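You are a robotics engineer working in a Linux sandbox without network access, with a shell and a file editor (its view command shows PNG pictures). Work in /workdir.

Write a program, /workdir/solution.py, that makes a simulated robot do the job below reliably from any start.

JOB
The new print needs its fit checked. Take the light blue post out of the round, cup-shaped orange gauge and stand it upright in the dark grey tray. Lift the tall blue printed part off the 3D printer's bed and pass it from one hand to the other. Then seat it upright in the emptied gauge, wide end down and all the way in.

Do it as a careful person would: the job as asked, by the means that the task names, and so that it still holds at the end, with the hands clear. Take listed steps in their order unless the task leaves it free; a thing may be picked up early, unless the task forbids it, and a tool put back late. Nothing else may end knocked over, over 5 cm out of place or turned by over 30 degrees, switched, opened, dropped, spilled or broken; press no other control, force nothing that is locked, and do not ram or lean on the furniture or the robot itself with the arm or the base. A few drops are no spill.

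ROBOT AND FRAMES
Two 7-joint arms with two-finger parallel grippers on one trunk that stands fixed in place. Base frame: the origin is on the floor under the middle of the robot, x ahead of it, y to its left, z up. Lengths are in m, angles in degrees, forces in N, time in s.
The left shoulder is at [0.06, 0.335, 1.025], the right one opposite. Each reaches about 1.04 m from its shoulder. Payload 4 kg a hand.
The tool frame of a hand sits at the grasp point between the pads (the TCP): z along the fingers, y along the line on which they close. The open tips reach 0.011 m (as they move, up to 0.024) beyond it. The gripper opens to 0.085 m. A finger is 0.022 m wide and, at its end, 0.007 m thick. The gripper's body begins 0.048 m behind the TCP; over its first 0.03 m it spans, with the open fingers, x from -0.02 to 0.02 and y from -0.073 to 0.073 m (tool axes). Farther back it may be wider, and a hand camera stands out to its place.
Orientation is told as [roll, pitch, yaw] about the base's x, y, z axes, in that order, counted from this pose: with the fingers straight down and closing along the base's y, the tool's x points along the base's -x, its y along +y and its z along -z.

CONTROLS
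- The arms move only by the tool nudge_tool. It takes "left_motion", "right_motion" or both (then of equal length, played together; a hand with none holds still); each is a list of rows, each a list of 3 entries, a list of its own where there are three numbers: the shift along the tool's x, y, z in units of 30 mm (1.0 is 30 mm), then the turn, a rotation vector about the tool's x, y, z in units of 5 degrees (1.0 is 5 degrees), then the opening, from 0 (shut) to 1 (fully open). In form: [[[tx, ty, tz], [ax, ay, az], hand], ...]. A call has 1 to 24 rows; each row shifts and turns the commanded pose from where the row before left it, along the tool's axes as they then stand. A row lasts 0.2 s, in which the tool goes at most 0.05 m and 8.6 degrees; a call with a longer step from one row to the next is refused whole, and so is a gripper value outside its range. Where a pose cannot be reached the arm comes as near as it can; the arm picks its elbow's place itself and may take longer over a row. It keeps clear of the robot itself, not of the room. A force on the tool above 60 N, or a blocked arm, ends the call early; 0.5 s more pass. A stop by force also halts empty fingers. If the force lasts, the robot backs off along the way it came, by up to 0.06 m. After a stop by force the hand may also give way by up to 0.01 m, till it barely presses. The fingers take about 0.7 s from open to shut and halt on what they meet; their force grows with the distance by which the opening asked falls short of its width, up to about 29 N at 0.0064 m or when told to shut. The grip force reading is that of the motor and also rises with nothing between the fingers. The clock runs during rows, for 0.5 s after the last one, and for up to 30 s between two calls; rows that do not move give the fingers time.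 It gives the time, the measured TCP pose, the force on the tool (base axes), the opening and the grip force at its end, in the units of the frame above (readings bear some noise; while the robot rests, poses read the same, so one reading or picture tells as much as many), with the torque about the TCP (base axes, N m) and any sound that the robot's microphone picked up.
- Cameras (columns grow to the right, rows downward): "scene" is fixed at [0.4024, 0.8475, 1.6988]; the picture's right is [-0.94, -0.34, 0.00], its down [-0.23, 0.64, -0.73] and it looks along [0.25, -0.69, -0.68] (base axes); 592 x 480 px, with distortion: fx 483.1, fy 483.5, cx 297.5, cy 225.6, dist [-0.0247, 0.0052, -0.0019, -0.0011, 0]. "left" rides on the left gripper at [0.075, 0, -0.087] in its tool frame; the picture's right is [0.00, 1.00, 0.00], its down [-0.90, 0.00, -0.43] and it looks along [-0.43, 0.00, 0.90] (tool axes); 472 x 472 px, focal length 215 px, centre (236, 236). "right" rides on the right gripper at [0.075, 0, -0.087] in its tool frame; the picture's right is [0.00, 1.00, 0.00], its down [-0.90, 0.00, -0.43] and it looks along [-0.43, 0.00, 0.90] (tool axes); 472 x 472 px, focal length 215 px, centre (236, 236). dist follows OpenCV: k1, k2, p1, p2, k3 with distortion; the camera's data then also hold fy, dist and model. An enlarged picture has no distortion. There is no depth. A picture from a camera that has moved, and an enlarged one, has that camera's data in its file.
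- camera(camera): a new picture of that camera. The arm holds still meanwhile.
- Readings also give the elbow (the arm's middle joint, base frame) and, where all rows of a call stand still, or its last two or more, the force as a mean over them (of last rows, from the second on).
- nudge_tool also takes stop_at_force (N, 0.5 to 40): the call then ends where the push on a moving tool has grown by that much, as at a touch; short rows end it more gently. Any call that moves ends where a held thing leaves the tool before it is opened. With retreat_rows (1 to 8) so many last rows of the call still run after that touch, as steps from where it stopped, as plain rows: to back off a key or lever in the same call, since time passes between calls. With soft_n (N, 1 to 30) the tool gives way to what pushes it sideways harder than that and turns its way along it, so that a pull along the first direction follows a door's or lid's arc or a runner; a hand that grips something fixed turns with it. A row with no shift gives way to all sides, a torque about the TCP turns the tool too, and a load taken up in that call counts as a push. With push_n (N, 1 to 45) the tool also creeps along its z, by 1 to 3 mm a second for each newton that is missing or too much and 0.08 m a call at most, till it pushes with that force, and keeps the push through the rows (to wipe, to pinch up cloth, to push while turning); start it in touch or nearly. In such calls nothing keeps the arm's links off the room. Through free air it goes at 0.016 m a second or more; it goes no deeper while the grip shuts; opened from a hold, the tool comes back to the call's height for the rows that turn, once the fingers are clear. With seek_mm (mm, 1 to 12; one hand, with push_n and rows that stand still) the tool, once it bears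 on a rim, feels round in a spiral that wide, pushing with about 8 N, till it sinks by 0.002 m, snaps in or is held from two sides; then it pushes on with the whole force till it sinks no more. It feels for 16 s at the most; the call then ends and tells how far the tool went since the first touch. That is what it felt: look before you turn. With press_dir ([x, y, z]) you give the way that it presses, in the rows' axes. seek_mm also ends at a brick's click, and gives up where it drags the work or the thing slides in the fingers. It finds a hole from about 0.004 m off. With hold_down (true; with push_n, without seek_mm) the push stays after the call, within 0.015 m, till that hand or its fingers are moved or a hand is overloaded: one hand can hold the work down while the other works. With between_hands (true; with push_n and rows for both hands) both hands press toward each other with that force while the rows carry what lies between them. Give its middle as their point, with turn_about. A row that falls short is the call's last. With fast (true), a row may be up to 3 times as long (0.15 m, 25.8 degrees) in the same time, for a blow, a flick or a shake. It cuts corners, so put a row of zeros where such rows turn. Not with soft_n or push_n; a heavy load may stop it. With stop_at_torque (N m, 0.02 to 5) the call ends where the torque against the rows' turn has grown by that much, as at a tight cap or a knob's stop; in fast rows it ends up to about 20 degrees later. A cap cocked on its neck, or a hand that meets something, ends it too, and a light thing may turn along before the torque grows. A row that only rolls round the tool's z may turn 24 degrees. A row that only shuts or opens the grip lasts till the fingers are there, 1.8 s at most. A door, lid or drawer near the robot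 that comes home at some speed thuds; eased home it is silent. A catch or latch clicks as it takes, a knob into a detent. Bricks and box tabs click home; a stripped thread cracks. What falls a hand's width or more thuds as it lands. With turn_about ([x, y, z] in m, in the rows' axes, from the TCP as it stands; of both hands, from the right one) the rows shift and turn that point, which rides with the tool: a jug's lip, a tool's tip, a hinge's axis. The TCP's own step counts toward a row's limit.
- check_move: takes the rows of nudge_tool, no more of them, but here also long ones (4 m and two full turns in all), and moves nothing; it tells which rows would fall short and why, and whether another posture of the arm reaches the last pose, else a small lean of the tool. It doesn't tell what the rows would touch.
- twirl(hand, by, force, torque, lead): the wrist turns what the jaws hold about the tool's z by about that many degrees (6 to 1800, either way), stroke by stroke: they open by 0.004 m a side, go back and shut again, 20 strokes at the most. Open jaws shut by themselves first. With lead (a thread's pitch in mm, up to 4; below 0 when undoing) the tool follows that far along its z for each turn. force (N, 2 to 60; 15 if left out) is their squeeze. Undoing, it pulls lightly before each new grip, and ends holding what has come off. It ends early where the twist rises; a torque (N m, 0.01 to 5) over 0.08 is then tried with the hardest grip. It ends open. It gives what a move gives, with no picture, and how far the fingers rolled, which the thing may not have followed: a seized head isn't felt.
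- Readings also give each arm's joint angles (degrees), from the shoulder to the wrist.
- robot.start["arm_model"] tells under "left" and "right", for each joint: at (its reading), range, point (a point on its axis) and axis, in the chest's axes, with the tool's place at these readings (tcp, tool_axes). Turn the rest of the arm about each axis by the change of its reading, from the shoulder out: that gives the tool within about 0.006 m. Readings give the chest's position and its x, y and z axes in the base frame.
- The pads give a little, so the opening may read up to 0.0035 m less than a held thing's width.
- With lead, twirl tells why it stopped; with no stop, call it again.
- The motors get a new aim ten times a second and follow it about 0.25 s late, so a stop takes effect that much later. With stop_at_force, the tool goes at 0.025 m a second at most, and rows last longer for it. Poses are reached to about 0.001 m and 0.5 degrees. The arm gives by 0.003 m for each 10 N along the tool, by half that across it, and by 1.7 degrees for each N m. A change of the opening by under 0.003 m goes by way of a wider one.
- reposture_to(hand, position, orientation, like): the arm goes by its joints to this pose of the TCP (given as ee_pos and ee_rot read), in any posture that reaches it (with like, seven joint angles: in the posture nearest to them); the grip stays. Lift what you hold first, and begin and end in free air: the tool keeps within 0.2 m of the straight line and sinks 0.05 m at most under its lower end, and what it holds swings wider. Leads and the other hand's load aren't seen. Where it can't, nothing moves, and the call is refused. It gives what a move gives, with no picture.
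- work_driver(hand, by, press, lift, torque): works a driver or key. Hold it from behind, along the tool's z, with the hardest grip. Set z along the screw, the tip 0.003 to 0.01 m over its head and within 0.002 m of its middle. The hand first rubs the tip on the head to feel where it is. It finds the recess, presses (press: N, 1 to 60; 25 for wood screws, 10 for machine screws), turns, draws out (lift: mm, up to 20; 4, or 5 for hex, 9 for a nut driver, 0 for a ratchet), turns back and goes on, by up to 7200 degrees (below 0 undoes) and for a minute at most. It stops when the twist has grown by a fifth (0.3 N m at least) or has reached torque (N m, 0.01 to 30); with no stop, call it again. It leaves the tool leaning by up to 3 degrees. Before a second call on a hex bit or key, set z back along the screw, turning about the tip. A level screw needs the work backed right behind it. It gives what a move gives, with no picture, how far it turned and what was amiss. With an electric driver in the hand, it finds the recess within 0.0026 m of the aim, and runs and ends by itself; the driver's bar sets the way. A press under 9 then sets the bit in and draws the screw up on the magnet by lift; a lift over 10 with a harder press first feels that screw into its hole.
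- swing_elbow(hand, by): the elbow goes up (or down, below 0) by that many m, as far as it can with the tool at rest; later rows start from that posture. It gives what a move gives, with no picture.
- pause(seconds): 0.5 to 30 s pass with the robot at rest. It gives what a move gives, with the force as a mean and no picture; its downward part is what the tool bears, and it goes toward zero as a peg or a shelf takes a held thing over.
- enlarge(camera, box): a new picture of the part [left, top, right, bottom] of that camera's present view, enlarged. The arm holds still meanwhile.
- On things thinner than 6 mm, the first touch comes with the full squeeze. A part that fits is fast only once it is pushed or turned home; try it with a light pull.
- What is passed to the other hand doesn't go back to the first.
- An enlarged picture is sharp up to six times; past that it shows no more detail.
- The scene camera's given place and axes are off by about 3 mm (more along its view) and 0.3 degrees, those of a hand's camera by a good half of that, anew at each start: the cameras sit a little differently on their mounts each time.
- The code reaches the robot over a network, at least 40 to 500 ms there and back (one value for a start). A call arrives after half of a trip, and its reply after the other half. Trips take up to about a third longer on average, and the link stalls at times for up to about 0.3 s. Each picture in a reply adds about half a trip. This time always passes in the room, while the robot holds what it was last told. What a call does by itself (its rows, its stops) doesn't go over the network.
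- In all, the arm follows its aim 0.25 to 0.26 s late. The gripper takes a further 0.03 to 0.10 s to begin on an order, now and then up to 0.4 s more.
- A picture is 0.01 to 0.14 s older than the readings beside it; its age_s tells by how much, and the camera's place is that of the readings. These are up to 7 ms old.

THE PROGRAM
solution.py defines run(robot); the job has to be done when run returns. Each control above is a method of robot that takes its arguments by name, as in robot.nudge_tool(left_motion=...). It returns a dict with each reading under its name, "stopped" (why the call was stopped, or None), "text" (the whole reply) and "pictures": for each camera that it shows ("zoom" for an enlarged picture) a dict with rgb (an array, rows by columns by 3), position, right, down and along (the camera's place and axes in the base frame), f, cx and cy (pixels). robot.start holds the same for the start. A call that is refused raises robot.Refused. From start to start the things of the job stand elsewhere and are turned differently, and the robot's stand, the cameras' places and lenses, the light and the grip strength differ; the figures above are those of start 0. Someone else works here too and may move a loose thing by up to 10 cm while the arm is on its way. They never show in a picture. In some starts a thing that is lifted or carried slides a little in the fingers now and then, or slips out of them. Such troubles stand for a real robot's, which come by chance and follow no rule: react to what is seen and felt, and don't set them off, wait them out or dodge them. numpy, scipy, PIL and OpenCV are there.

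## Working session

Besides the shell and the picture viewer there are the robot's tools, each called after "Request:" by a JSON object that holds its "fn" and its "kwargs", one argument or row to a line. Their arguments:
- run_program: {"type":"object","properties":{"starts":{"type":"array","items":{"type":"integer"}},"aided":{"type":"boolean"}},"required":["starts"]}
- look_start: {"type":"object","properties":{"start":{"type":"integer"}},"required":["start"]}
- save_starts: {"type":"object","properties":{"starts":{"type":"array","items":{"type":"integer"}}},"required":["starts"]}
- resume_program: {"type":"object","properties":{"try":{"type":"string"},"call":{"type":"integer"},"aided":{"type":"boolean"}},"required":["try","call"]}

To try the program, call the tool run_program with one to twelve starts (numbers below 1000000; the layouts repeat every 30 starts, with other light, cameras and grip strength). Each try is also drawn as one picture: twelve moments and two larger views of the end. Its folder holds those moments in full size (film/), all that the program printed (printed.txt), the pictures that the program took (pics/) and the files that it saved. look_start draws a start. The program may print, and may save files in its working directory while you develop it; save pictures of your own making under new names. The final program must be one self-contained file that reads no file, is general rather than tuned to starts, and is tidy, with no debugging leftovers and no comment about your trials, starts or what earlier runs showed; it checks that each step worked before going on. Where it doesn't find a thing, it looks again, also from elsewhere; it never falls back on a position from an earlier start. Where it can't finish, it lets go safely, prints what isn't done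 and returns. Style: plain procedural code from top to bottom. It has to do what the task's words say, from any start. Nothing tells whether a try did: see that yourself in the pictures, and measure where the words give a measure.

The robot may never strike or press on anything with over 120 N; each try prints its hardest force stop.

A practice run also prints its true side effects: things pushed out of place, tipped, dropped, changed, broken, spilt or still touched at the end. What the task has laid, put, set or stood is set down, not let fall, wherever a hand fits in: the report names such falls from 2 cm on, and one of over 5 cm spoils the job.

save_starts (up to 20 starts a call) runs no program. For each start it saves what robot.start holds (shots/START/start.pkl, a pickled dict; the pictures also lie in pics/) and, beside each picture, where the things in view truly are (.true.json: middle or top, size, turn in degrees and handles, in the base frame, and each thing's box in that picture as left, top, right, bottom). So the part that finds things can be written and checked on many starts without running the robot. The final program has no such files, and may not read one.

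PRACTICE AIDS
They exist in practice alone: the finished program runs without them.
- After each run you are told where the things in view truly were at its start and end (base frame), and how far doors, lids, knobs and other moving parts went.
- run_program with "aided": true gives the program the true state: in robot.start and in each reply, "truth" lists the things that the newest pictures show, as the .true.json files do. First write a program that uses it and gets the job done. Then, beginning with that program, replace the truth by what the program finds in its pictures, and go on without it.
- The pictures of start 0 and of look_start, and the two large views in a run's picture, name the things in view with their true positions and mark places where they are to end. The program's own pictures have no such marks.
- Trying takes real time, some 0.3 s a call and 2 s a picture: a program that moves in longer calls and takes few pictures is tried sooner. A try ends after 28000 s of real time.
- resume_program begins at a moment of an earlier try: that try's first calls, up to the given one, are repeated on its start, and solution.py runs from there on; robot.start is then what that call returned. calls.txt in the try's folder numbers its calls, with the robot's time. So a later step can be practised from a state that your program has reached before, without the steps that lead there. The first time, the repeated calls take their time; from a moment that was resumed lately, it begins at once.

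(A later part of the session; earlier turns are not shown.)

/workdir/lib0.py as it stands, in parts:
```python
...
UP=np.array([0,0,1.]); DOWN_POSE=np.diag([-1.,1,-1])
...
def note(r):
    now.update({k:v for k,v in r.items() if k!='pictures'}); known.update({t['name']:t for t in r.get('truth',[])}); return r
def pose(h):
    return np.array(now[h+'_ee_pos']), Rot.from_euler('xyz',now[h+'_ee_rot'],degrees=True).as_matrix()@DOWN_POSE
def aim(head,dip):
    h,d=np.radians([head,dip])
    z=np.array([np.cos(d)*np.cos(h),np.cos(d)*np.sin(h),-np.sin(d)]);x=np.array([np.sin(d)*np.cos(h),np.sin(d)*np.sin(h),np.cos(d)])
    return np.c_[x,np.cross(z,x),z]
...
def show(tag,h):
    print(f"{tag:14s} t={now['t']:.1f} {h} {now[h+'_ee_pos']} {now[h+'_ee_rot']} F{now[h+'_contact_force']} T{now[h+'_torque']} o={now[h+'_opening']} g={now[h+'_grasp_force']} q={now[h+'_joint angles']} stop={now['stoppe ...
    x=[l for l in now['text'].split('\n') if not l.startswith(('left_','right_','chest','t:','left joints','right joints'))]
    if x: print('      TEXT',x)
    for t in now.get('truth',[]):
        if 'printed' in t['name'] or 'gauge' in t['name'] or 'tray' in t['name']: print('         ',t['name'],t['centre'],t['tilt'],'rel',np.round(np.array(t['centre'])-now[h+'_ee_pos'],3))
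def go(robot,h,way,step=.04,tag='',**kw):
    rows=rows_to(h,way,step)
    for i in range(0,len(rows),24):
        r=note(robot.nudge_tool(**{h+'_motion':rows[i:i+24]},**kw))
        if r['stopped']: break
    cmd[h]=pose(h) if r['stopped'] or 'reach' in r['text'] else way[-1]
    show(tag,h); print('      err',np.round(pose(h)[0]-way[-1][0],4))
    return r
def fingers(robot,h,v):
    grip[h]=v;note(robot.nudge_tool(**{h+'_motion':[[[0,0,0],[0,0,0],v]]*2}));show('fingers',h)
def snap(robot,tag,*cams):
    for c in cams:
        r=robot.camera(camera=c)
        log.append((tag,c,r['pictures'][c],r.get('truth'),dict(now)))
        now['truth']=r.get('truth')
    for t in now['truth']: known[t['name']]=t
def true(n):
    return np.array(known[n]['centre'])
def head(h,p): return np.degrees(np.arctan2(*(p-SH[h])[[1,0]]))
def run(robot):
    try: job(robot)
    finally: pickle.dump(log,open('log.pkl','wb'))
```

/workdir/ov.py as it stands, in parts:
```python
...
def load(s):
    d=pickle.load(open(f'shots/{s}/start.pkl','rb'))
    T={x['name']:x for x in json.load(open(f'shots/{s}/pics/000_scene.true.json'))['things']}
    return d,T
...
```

View /workdir/v/a.png

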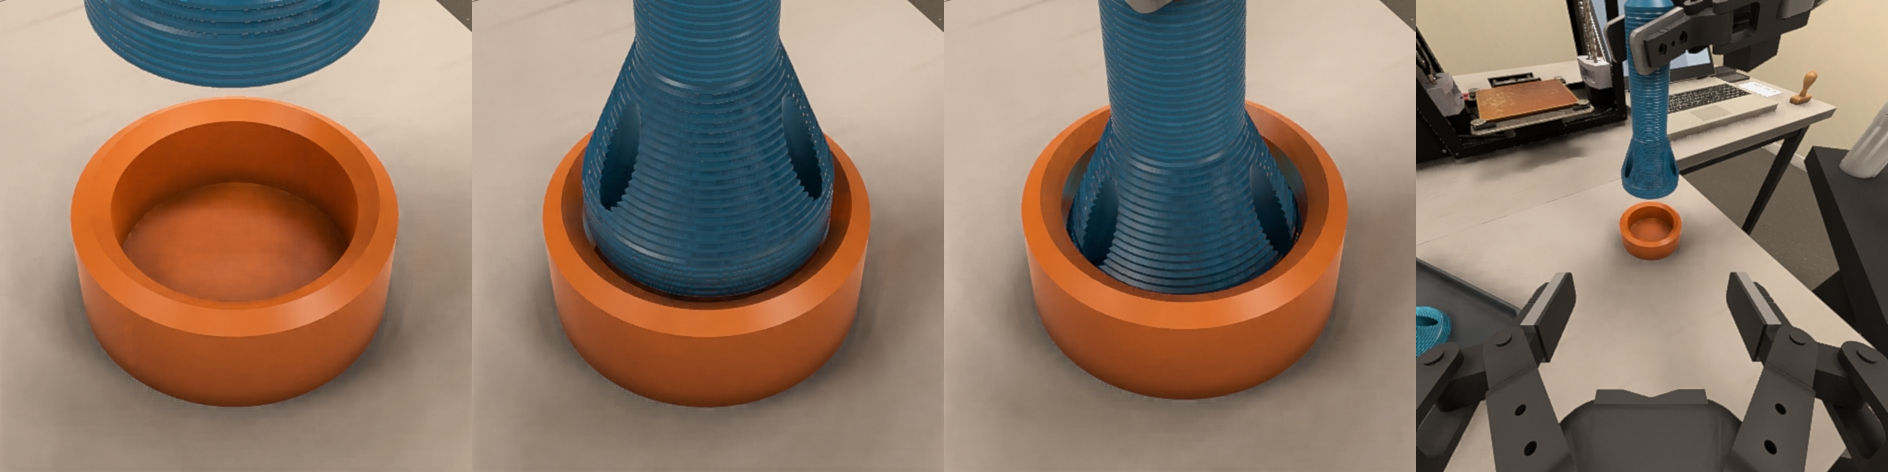

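```bash
cd /workdir; cat > slides.py <<'E'
import pickle,sys,numpy as np,glob
for f in sys.argv[1:]:
    log=pickle.load(open(f+'/log.pkl','rb'));print(f)
    last=None
    for tag,c,pic,truth,now in log:
        if tag==last: continue
        last=tag
        T={t['name']:t for t in truth}
        n='light blue printed post' if tag in('gripped','lifted','overtray') else 'blue printed part'
        h='left' if tag in('gripped','lifted','overtray','partlifted','pretake','attake') else 'right' if tag in('taken','overgauge','in') else None
        if h and n in T: print('   ',tag,np.round(1000*(np.array(T[n]['centre'])-now[h+'_ee_pos'])).astype(int),T[n]['tilt'],end=';')
    print()
E
python3 slides.py runs/005_start*
cat lib0.py > solution.py; cat >> solution.py <<'E'
def job(robot):
    POST,PART,TRAY,GAUGE='light blue printed post','blue printed part','finished parts tray','orange flange gauge'
    note(robot.pause(seconds=.5));h='right';grip[h]=0
    p0,R0=pose(h)
    rel=R0.T@(true(PART)-.069*UP-p0)
    def rep(tag):
        t=known[PART];print('##',tag,'foot-gauge',np.round(1000*(true(PART)-true(GAUGE)),1),'tilt',t['tilt'],'gauge',true(GAUGE),'F',now[h+'_contact_force'],'rel',np.round(1000*(true(PART)-pose(h)[0])),(now['stopped'] or '')[:20])
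    e=-R0[:,1];e[2]=0;e/=np.linalg.norm(e);side=np.cross(UP,e)
    for err in [(0,0),(0,3),(3,0),(-3,0),(2,-3),(-2,-3),(0,5)]:
        G=true(GAUGE);G[2]=.93;G=G+(err[0]*e+err[1]*side)/1000
        def at(c,th):
            R=Rot.from_rotvec(side*np.radians(th)).as_matrix()@R0
            return c-R@rel,R
        print('## ---- err',err)
        go(robot,h,[at(G-.005*e+.012*UP,10)],.01);rep('above')
        go(robot,h,[at(G-.005*e+.0015*UP,10)],.003,stop_at_force=2);rep('dip')
        dz=pose(h)[0][2]-at(G,10)[0][2]
        go(robot,h,[at(G+.000*e+dz*UP,10),at(G+.003*e+.0005*UP,10)],.001,stop_at_force=6);rep('slide')
        go(robot,h,[at(G+(.003+.0005*i)*e+(.0005-.0012*i)*UP,10-2*i) for i in range(1,6)],.003,stop_at_force=6);rep('right')
        go(robot,h,[at(G+.0055*e-.03*UP,0)],.004,stop_at_force=6);rep('down')
        p,R=pose(h)
        go(robot,h,[(p+.04*UP,R)],.01);rep('out')
        e=-e;side=-side
E
```

```text
runs/005_start0
    gripped [ -1   1 -14] 0;    lifted [ -2   2 -15] 0;    overtray [ -3   1 -14] 0;    partlifted [ 0  0 -3] 0;    pretake [ 0  0 -2] 0;    attake [ 0  0 -2] 0;    taken [  0   0 -50] 0;    overgauge [  1   0 -52] 0;    in [  0   0 -51] 0;
runs/005_start1
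    gripped [  2  -1 -16] 0;    lifted [  1  -1 -15] 0;    overtray [  2   0 -15] 0;    partlifted [ 1 -1  0] 0;    pretake [ 0 -1 -1] 0;    attake [ 0 -1  0] 0;    taken [ -1   0 -49] 0;    overgauge [ -1   0 -49] 0;    in [  0   0 -48] 0;
runs/005_start2
    gripped [  1   0 -16] 0;    lifted [  1  -1 -37] 0;    overtray [  1   1 -36] 0;    partlifted [  0   0 -15] 0;    pretake [  0   0 -16] 0;    attake [  0   0 -16] 1;    taken [ -1  -1 -47] 0;    overgauge [ -1  -1 -47] 1;    in [  0  -1 -47] 0;
runs/005_start3
    gripped [  0   0 -16] 0;    lifted [  0  -1 -16] 0;    overtray [ -1   0 -16] 1;    partlifted [-2  2  2] 0;    pretake [-1  2  2] 0;    attake [-1  2  2] 0;    taken [  0   1 -48] 1;    overgauge [  0   1 -49] 0;    in [  0   1 -48] 1;
runs/005_start4
    gripped [  2  -1 -16] 0;    lifted [  1  -1 -15] 0;    overtray [  1   0 -15] 0;    partlifted [1 0 0] 0;    pretake [ 0  0 -1] 0;    attake [ 0 -1 -1] 0;    taken [  0   1 -49] 0;    overgauge [  0   1 -50] 0;    in [  1   1 -49] 0;
runs/005_start5
    gripped [  0  -1 -16] 0;    lifted [  1   0 -17] 0;    overtray [  0   1 -17] 0;    partlifted [ 2 -1 -1] 0;    pretake [ 1 -2 -1] 0;    attake [ 1 -2 -1] 0;    taken [  0   0 -50] 0;    overgauge [  0   0 -51] 0;    in [  0   1 -50] 0;
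```

Request:
{"fn": "resume_program", "kwargs": {
  "try": "005_start0",
  "call": 47,
  "aided": true
}}

```text
start 0: the program ran to its end; ended at 164 s after 43 calls; force stops 0; side effects: blue part is still touched; picture: runs/007_start0/film.png
truly, at the start (base frame, m): light blue printed post middle [0.594, 0.24, 0.975], turned 45.0 degrees; finished parts tray middle [0.79, 0.439, 0.914], turned -8.0 degrees; blue printed part middle [0.917, 0.021, 1.058], turned 45.0 degrees; orange flange gauge middle [0.594, 0.24, 0.915], turned 45.0 degrees; laptop middle [0.598, -0.26, 0.91], turned 45.0 degrees; rubber stamp middle [0.3, -0.378, 0.939], turned 45.0 degrees; near touch panel middle [0.294, 0.579, 0.919], turned 49.0 degrees
truly, at the end (base frame, m): light blue printed post middle [0.787, 0.44, 0.973], turned 73.0 degrees; finished parts tray middle [0.79, 0.439, 0.914], turned -8.0 degrees; blue printed part middle [0.588, 0.244, 1.015], turned 18.0 degrees; orange flange gauge middle [0.588, 0.243, 0.915], turned 43.0 degrees; print bed middle [0.92, 0.021, 0.98], slid to 0.0 (shut 0.0, open 0.17); left airtight box clip middle [0.775, 0.678, 0.961], turned to 0.0 degrees (shut 0.0, open 95.0)
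truly, parts that move: print bed slides from 0 (shut) to 170 (open) mm: 0 at the start, 0 to 0 on the way, 0 at the end; left airtight box clip turns from 0 (shut) to 95 (open) degrees: 0 at the start, 0 to 0 on the way, 0 at the end; gantry cable chain slides from 0 (shut) to 85 (open) mm: 0 at the start, 0 to 0 on the way, 0 at the end; bed cable chain slides from 0 (shut) to 85 (open) mm: 0 at the start, 0 to 0 on the way, 0 at the end
.915] 0 rel [ 0.015 -0.013 -0.133]
      err [-0.002   0.0004 -0.0001]
## slide foot-gauge [-8.  8. 83.] tilt 10 gauge [0.589 0.242 0.915] F [-0.9, 0.3, -0.8] rel [  7.  -5. -50.] 
               t=159.5 right [0.5882, 0.2433, 1.0439] [-0.9, 75.1, -133.5] F[0.2, -0.7, 0.6] T[0.0, -0.01, 0.0] o=0.0313 g=28.6 q=[77.7, 47.4, 50.4, 98.9, -154.6, 38.9, 127.1] stop=None
          light blue printed post [0.787, 0.44, 0.973] 0 rel [ 0.199  0.197 -0.071]
          finished parts tray [0.79, 0.439, 0.914] 0 rel [ 0.202  0.196 -0.13 ]
          blue printed part [0.588, 0.244, 0.993] 0 rel [-0.     0.001 -0.051]
          orange flange gauge [0.588, 0.244, 0.915] 0 rel [-0.     0.001 -0.129]
      err [-0.0014  0.0011 -0.0001]
## right foot-gauge [ 0.  0. 78.] tilt 0 gauge [0.588 0.244 0.915] F [0.2, -0.7, 0.6] rel [ -0.   1. -51.] 
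               t=162.2 right [0.5879, 0.2428, 1.0257] [-0.4, 75.1, -133.1] F[0.9, -0.1, 1.8] T[-0.03, -0.05, 0.02] o=0.0313 g=28.4 q=[78.0, 49.8, 51.0, 99.8, -156.8, 41.2, 127.6] stop=stopped in row 7 (right hand): the force on the tool changed by as much as was asked; the commanded pose now lies on the row's line, as far along as the tool got
      TEXT ["stopped in row 7 (right hand): the force on the tool changed by as much as was asked; the commanded pose now lies on the row's line, as far along as the tool got"]
          light blue printed post [0.787, 0.44, 0.973] 0 rel [ 0.199  0.197 -0.053]
          finished parts tray [0.79, 0.439, 0.914] 0 rel [ 0.202  0.196 -0.112]
          blue printed part [0.588, 0.244, 0.975] 0 rel [ 0.     0.001 -0.051]
          orange flange gauge [0.588, 0.243, 0.915] 0 rel [ 0.     0.    -0.111]
      err [-0.0017  0.0006  0.0062]
## down foot-gauge [ 0.  1. 60.] tilt 0 gauge [0.588 0.243 0.915] F [0.9, -0.1, 1.8] rel [  0.   1. -51.] stopped in row 7 (ri
               t=164.1 right [0.5868, 0.2424, 1.0658] [-0.8, 75.0, -133.5] F[0.1, 0.0, 0.2] T[0.03, -0.04, 0.02] o=0.0313 g=29.0 q=[78.2, 44.9, 51.0, 98.2, -151.4, 36.6, 125.2] stop=None
          light blue printed post [0.787, 0.44, 0.973] 0 rel [ 0.2    0.198 -0.093]
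          finished parts tray [0.79, 0.439, 0.914] 0 rel [ 0.203  0.197 -0.152]
          blue printed part [0.587, 0.243, 1.015] 0 rel [ 0.     0.001 -0.051]
          orange flange gauge [0.588, 0.243, 0.915] 0 rel [ 0.001  0.001 -0.151]
      err [-0.0011 -0.0004  0.0001]
## out foot-gauge [ -1.   0. 100.] tilt 0 gauge [0.588 0.243 0.915] F [0.1, 0.0, 0.2] rel [  0.   1. -51.]
```

```bash
cd /workdir; grep '##' $(ls -d runs/* | tail -1)/printed.txt
```

```text
## ---- err (0, 0)
## above foot-gauge [-5.  4. 95.] tilt 10 gauge [0.594 0.24  0.915] F [-0.2, 0.7, 0.0] rel [  6.  -5. -50.] 
## dip foot-gauge [-5.  4. 84.] tilt 10 gauge [0.594 0.24  0.915] F [-0.9, -0.6, 0.6] rel [  7.  -6. -51.] 
## slide foot-gauge [-8.  9. 83.] tilt 10 gauge [0.592 0.241 0.915] F [0.0, 0.2, 0.2] rel [  7.  -5. -50.] 
## right foot-gauge [-1.  0. 77.] tilt 0 gauge [0.591 0.244 0.915] F [-0.3, -0.2, 0.4] rel [  0.   1. -51.] 
## down foot-gauge [ 1.  0. 60.] tilt 0 gauge [0.59  0.244 0.915] F [0.4, 0.6, 0.3] rel [  1.   1. -51.] stopped in row 7 (ri
## out foot-gauge [  0.   1. 100.] tilt 0 gauge [0.59  0.244 0.915] F [-0.4, 0.0, -0.1] rel [  0.   1. -51.] 
## ---- err (0, 3)
## above foot-gauge [ 8. -2. 95.] tilt 10 gauge [0.59  0.244 0.915] F [0.2, -0.2, 1.4] rel [ -6.   7. -50.] 
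## dip foot-gauge [ 6. -4. 84.] tilt 10 gauge [0.591 0.246 0.915] F [-0.4, -0.3, 0.2] rel [ -6.   7. -51.] stopped in row 4 (ri
## slide foot-gauge [ 9. -8. 85.] tilt 10 gauge [0.596 0.243 0.915] F [-0.6, -0.5, -0.1] rel [ -6.   6. -50.] 
## right foot-gauge [ 0.  0. 79.] tilt 0 gauge [0.597 0.241 0.915] F [0.4, 0.6, 0.5] rel [  0.   0. -51.] 
## down foot-gauge [ 0.  1. 60.] tilt 0 gauge [0.598 0.241 0.915] F [-1.0, -0.8, 4.8] rel [ -0.   1. -51.] 
## out foot-gauge [  0.  -1. 101.] tilt 0 gauge [0.599 0.241 0.915] F [-0.4, 0.2, 0.4] rel [  0.   0. -50.] 
## ---- err (3, 0)
## above foot-gauge [-6.  6. 96.] tilt 10 gauge [0.599 0.241 0.915] F [0.3, 0.8, -1.2] rel [  6.  -5. -50.] 
## dip foot-gauge [-6.  6. 86.] tilt 10 gauge [0.599 0.241 0.915] F [-0.1, -0.7, 0.3] rel [  7.  -5. -50.] 
## slide foot-gauge [-9.  8. 84.] tilt 10 gauge [0.596 0.244 0.915] F [0.1, -0.5, 0.5] rel [  7.  -6. -50.] 
## right foot-gauge [ 0.  1. 80.] tilt 0 gauge [0.594 0.245 0.915] F [-0.3, -0.7, -0.1] rel [  0.   1. -51.] 
## down foot-gauge [ 0.  0. 60.] tilt 0 gauge [0.595 0.245 0.915] F [-1.3, -1.3, 5.6] rel [  0.   0. -51.] 
## out foot-gauge [  1.   0. 101.] tilt 0 gauge [0.595 0.245 0.915] F [-0.4, 0.2, 1.0] rel [  0.   1. -51.] 
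## ---- err (-3, 0)
## above foot-gauge [ 3. -4. 96.] tilt 10 gauge [0.595 0.245 0.915] F [-0.4, 0.2, 0.3] rel [ -6.   7. -50.] 
## dip foot-gauge [ 5. -4. 85.] tilt 10 gauge [0.595 0.245 0.915] F [0.4, 0.4, 0.6] rel [ -6.   7. -50.] 
## slide foot-gauge [ 9. -8. 85.] tilt 10 gauge [0.596 0.243 0.915] F [-0.6, -0.3, -0.1] rel [ -6.   6. -50.] 
## right foot-gauge [ 0.  0. 79.] tilt 0 gauge [0.598 0.242 0.915] F [-0.7, -0.1, 0.5] rel [  0.   0. -51.] 
## down foot-gauge [ 0.  0. 60.] tilt 0 gauge [0.599 0.242 0.915] F [-1.3, -1.0, 5.3] rel [  1.   0. -51.] 
## out foot-gauge [  0.   0. 101.] tilt 0 gauge [0.6   0.242 0.915] F [-0.1, 0.6, -0.3] rel [  1.  -0. -51.] 
## ---- err (2, -3)
## above foot-gauge [-3.  8. 96.] tilt 10 gauge [0.6   0.242 0.915] F [0.1, -0.2, 0.9] rel [  7.  -5. -50.] 
## dip foot-gauge [-2.  6. 86.] tilt 10 gauge [0.6   0.243 0.915] F [0.8, -0.1, 1.5] rel [  7.  -6. -50.] stopped in row 4 (ri
## slide foot-gauge [-9.  8. 84.] tilt 10 gauge [0.598 0.246 0.915] F [0.0, 0.2, -0.1] rel [  7.  -6. -50.] 
## right foot-gauge [ 0.  0. 78.] tilt 0 gauge [0.596 0.249 0.915] F [0.7, -0.1, -0.2] rel [  0.   1. -51.] 
## down foot-gauge [ 0.  1. 60.] tilt 0 gauge [0.596 0.248 0.915] F [0.2, -0.8, 1.2] rel [  0.   1. -51.] stopped in row 7 (ri
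## out foot-gauge [ 0.  1. 99.] tilt 0 gauge [0.597 0.248 0.915] F [-0.1, -0.6, 0.7] rel [  1.   1. -51.] 
## ---- err (-2, -3)
## above foot-gauge [ 2. -6. 94.] tilt 10 gauge [0.597 0.248 0.915] F [0.5, 1.1, -0.4] rel [ -6.   7. -51.] 
## dip foot-gauge [ 3. -5. 85.] tilt 10 gauge [0.596 0.247 0.915] F [-0.1, 0.6, 1.0] rel [ -7.   6. -50.] stopped in row 4 (ri
## slide foot-gauge [ 9. -7. 83.] tilt 10 gauge [0.595 0.244 0.915] F [0.3, 0.2, -0.7] rel [ -6.   7. -50.] 
## right foot-gauge [ 0.  1. 78.] tilt 0 gauge [0.596 0.243 0.915] F [-0.2, -0.2, 0.4] rel [ -0.   1. -51.] 
## down foot-gauge [ 0.  0. 60.] tilt 0 gauge [0.597 0.243 0.915] F [-0.4, -0.3, 1.0] rel [  0.   1. -51.] stopped in row 7 (ri
## out foot-gauge [  1.   0. 100.] tilt 0 gauge [0.597 0.243 0.915] F [-0.2, -0.3, -0.1] rel [  0.   1. -51.] 
## ---- err (0, 5)
## above foot-gauge [-7.  0. 94.] tilt 10 gauge [0.597 0.243 0.915] F [-0.3, -0.2, 1.0] rel [  7.  -6. -50.] 
## dip foot-gauge [-7.  2. 86.] tilt 10 gauge [0.597 0.242 0.915] F [0.6, 0.5, 1.6] rel [  6.  -5. -50.] stopped in row 4 (ri
## slide foot-gauge [-8.  8. 83.] tilt 10 gauge [0.589 0.242 0.915] F [-0.9, 0.3, -0.8] rel [  7.  -5. -50.] 
## right foot-gauge [ 0.  0. 78.] tilt 0 gauge [0.588 0.244 0.915] F [0.2, -0.7, 0.6] rel [ -0.   1. -51.] 
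## down foot-gauge [ 0.  1. 60.] tilt 0 gauge [0.588 0.243 0.915] F [0.9, -0.1, 1.8] rel [  0.   1. -51.] stopped in row 7 (ri
## out foot-gauge [ -1.   0. 100.] tilt 0 gauge [0.588 0.243 0.915] F [0.1, 0.0, 0.2] rel [  0.   1. -51.] 
```

```bash
cd /workdir; cat > devlog.py <<'E'

# ---------------- development wrapper ----------------
import pickle as _pk, builtins as _bi, traceback as _tb, time as _tm
_run=run
class _Spy:
    def __init__(s,r): s.r=r; s.start=r.start; s.Refused=r.Refused; s.log=[('start',{},r.start)]; s.truth=r.start.get('truth')
    def __getattr__(s,n):
        f=getattr(s.r,n)
        def g(**k):
            x=f(**k); s.log.append((n,k,x)); return x
        return g
def run(robot):
    spy=_Spy(robot); out=open('out.txt','w')
    def pr(*a,**k):
        _bi.print(f'[{len(spy.log)-1}]',*a,**k,file=out); spy.log[-1][2].setdefault('said',[]).append(' '.join(map(str,a)))
    globals()['print']=pr; globals()['_spy']=spy
    try: _run(spy)
    except BaseException:
        _bi.print(_tb.format_exc()); raise
    finally:
        out.close(); _pk.dump(spy.log,open('spy.pkl','wb'))
        _bi.print(open('out.txt').read()[-160:])
E
python3 - <<'E'
s=open('/workdir/lib0.py').read()
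s=s.replace("def run(robot):\n    try: job(robot)\n    finally: pickle.dump(log,open('log.pkl','wb'))\n","")
s+='''
def run(robot):
    note(robot.start)
    POST,PART,TRAY,GAUGE='light blue printed post','blue printed part','finished parts tray','orange flange gauge'
    foot=true(POST)-.069*UP
    L='left';Rr='right'
    p,R=pose(L)
    S=aim(head(L,foot)-30,35);g=foot+.075*UP
    go(robot,L,[(p+.03*UP,aim(-100,80)),(g-.12*S[:,2]+.08*UP,aim(head(L,foot)-30,55)),(g-.12*S[:,2],S)],tag='pre post')
    snap(robot,'prepost','left','scene')
    foot=true(POST)-.069*UP;g=foot+.075*UP
    go(robot,L,[(g-.12*S[:,2],S),(g,S)],.025,tag='at post')
    snap(robot,'atpost','left')
    fingers(robot,L,0)
    go(robot,L,[(g+.07*UP,S)],.012,tag='lift post')
    snap(robot,'lifted','left','scene')
    if now['left_opening']<.02: return print('LOST')
    t=true(TRAY);t[2]=.907;S=aim(head(L,t)-20,35)
    go(robot,L,[(t+.155*UP,S)],.03,tag='over tray')
    snap(robot,'overtray','left','scene')
    if now['left_opening']<.02: return print('LOST')
    t=true(TRAY);t[2]=.907
    go(robot,L,[(t+.155*UP,S)],.03,tag='over tray')
    go(robot,L,[(t+.065*UP,S)],.005,tag='down',stop_at_force=3)
    fingers(robot,L,1)
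    p,R=pose(L)
    go(robot,L,[(p-.08*R[:,2],R),(p-.1*R[:,2]+.1*UP,R)],tag='back')
    snap(robot,'placed','left','scene')
    foot=true(PART)-.069*UP;S=aim(-30,10);g=foot+.098*UP
    go(robot,L,[(g-.17*S[:,2]+.03*UP,S),(g-.13*S[:,2],S)],tag='pre part')
    snap(robot,'prepart','left','scene')
    foot=true(PART)-.069*UP;g=foot+.098*UP
    go(robot,L,[(g-.13*S[:,2],S),(g,S)],.025,tag='at part')
    snap(robot,'atpart','left')
    fingers(robot,L,0)
    go(robot,L,[(g+.035*UP,S)],.005,tag='lift part')
    snap(robot,'partlifted','left','scene')
    if now['left_opening']<.02: return print('LOST')
    H=g+.035*UP+.25*np.array([-.707,.707,0])
    S=aim(-55,10)
    go(robot,L,[(H,S)],.03,tag='handover')
    p,R=pose(Rr);S=aim(50,12);g=H-.031*UP
    go(robot,Rr,[(p+.03*UP,aim(100,75)),(g-.13*S[:,2]+.04*UP,aim(50,35)),(g-.13*S[:,2],S)],tag='pre take')
    snap(robot,'pretake','right','left','scene')
    if now['left_opening']<.02: return print('LOST')
    g=true(PART)-.002*UP
    go(robot,Rr,[(g,S)],.02,tag='take')
    snap(robot,'attake','right','left','scene')
    fingers(robot,Rr,0);show('both',L)
    if now['right_opening']<.02: return print('MISSED')
    fingers(robot,L,1)
    p,R=pose(L)
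    go(robot,L,[(p-.12*R[:,2],R),(p-.2*R[:,2]+.08*UP,R)],tag='left back')
    snap(robot,'taken','right','left','scene')
    if now['right_opening']<.02: return print('LOST')
    c=true(GAUGE);c[2]=.906;S=aim(head(Rr,c),12)
    p,R=pose(Rr)
    go(robot,Rr,[(np.r_[c[:2],p[2]],S),(c+.14*UP,S)],.03,tag='over gauge')
    snap(robot,'overgauge','right','left','scene')
    if now['right_opening']<.02: return print('LOST')
    h=Rr;p0,R0=pose(h)
    rel=R0.T@(true(PART)-.069*UP-p0)
    e=-R0[:,1];e[2]=0;e/=np.linalg.norm(e);side=np.cross(UP,e)
    G=true(GAUGE);G[2]=.93
    def at(c,th):
        R=Rot.from_rotvec(side*np.radians(th)).as_matrix()@R0
        return c-R@rel,R
    go(robot,h,[at(G-.005*e+.012*UP,10)],.01)
    go(robot,h,[at(G-.005*e+.0015*UP,10)],.003,stop_at_force=2)
    dz=pose(h)[0][2]-at(G,10)[0][2]
    go(robot,h,[at(G+.000*e+dz*UP,10),at(G+.003*e+.0005*UP,10)],.001,stop_at_force=6)
    go(robot,h,[at(G+(.003+.0005*i)*e+(.0005-.0012*i)*UP,10-2*i) for i in range(1,6)],.003,stop_at_force=6)
    go(robot,h,[at(G+.0055*e-.03*UP,0)],.004,stop_at_force=6)
    fingers(robot,Rr,1)
    p,R=pose(Rr)
    go(robot,Rr,[(p-.1*R[:,2],R),(p-.12*R[:,2]+.06*UP,R)],tag='back')
    snap(robot,'end','right','scene')
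    print('.'*160,'END')
'''
open('/workdir/aided2.py','w').write(s)
E
cat aided2.py devlog.py > solution.py
cat > events.py <<'E'
import pickle,sys,numpy as np
from scipy.spatial.transform import Rotation as Rot
N={'light blue printed post':'post','blue printed part':'part','finished parts tray':'tray','orange flange gauge':'gauge'}
for f in sys.argv[1:]:
    log=pickle.load(open(f+'/spy.pkl','rb'));print(f,len(log))
    prev={};prel={};now={};was={}
    for i,(n,k,r) in enumerate(log):
        now.update(r)
        tag=(r.get('said') or [''])[0][:12]
        if 'heard' in r['text']: print('   ',i,tag,[l for l in r['text'].split('\n') if 'heard' in l])
        if 'reach' in r['text'] and n!='check_move': print('   ',i,tag,[l[:150] for l in r['text'].split('\n') if 'reach' in l])
        for t in r.get('truth',[]):
            if t['name'] not in N: continue
            m=N[t['name']];c=np.array(t['centre']);held=None
            for h in('left','right'):
                if m in('post','part') and .015<now[h+'_opening']<.07 and np.linalg.norm(c-now[h+'_ee_pos'])<.09: held=h
            if held:
                R=Rot.from_euler('xyz',now[held+'_ee_rot'],degrees=True).as_matrix()
                rel=R.T@(c-now[held+'_ee_pos'])
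                if (m,held) in prel and np.linalg.norm(rel-prel[m,held])>.004: print('   ',i,tag,'t',now['t'],m,'slid in',held,np.round(1000*R@(rel-prel[m,held])),'tilt',t['tilt'],'open',now[held+'_opening'])
                prel[m,held]=rel
            else:
                prel={k:v for k,v in prel.items() if k[0]!=m}
                if m in prev and np.linalg.norm(c-prev[m])>.008: print('   ',i,tag,'t',now['t'],m,'moved',prev[m],'->',c,'tilt',t['tilt'],'yaw',t['yaw'],'was held',was.get(m))
            prev[m]=c;was[m]=held
    T={N[t['name']]:t for t in log[-1][2].get('truth',[]) if t['name'] in N}
    print('    end',{m:(t['centre'],t['tilt']) for m,t in T.items() if m in('post','part')})
E
```

```text
(no output)
```

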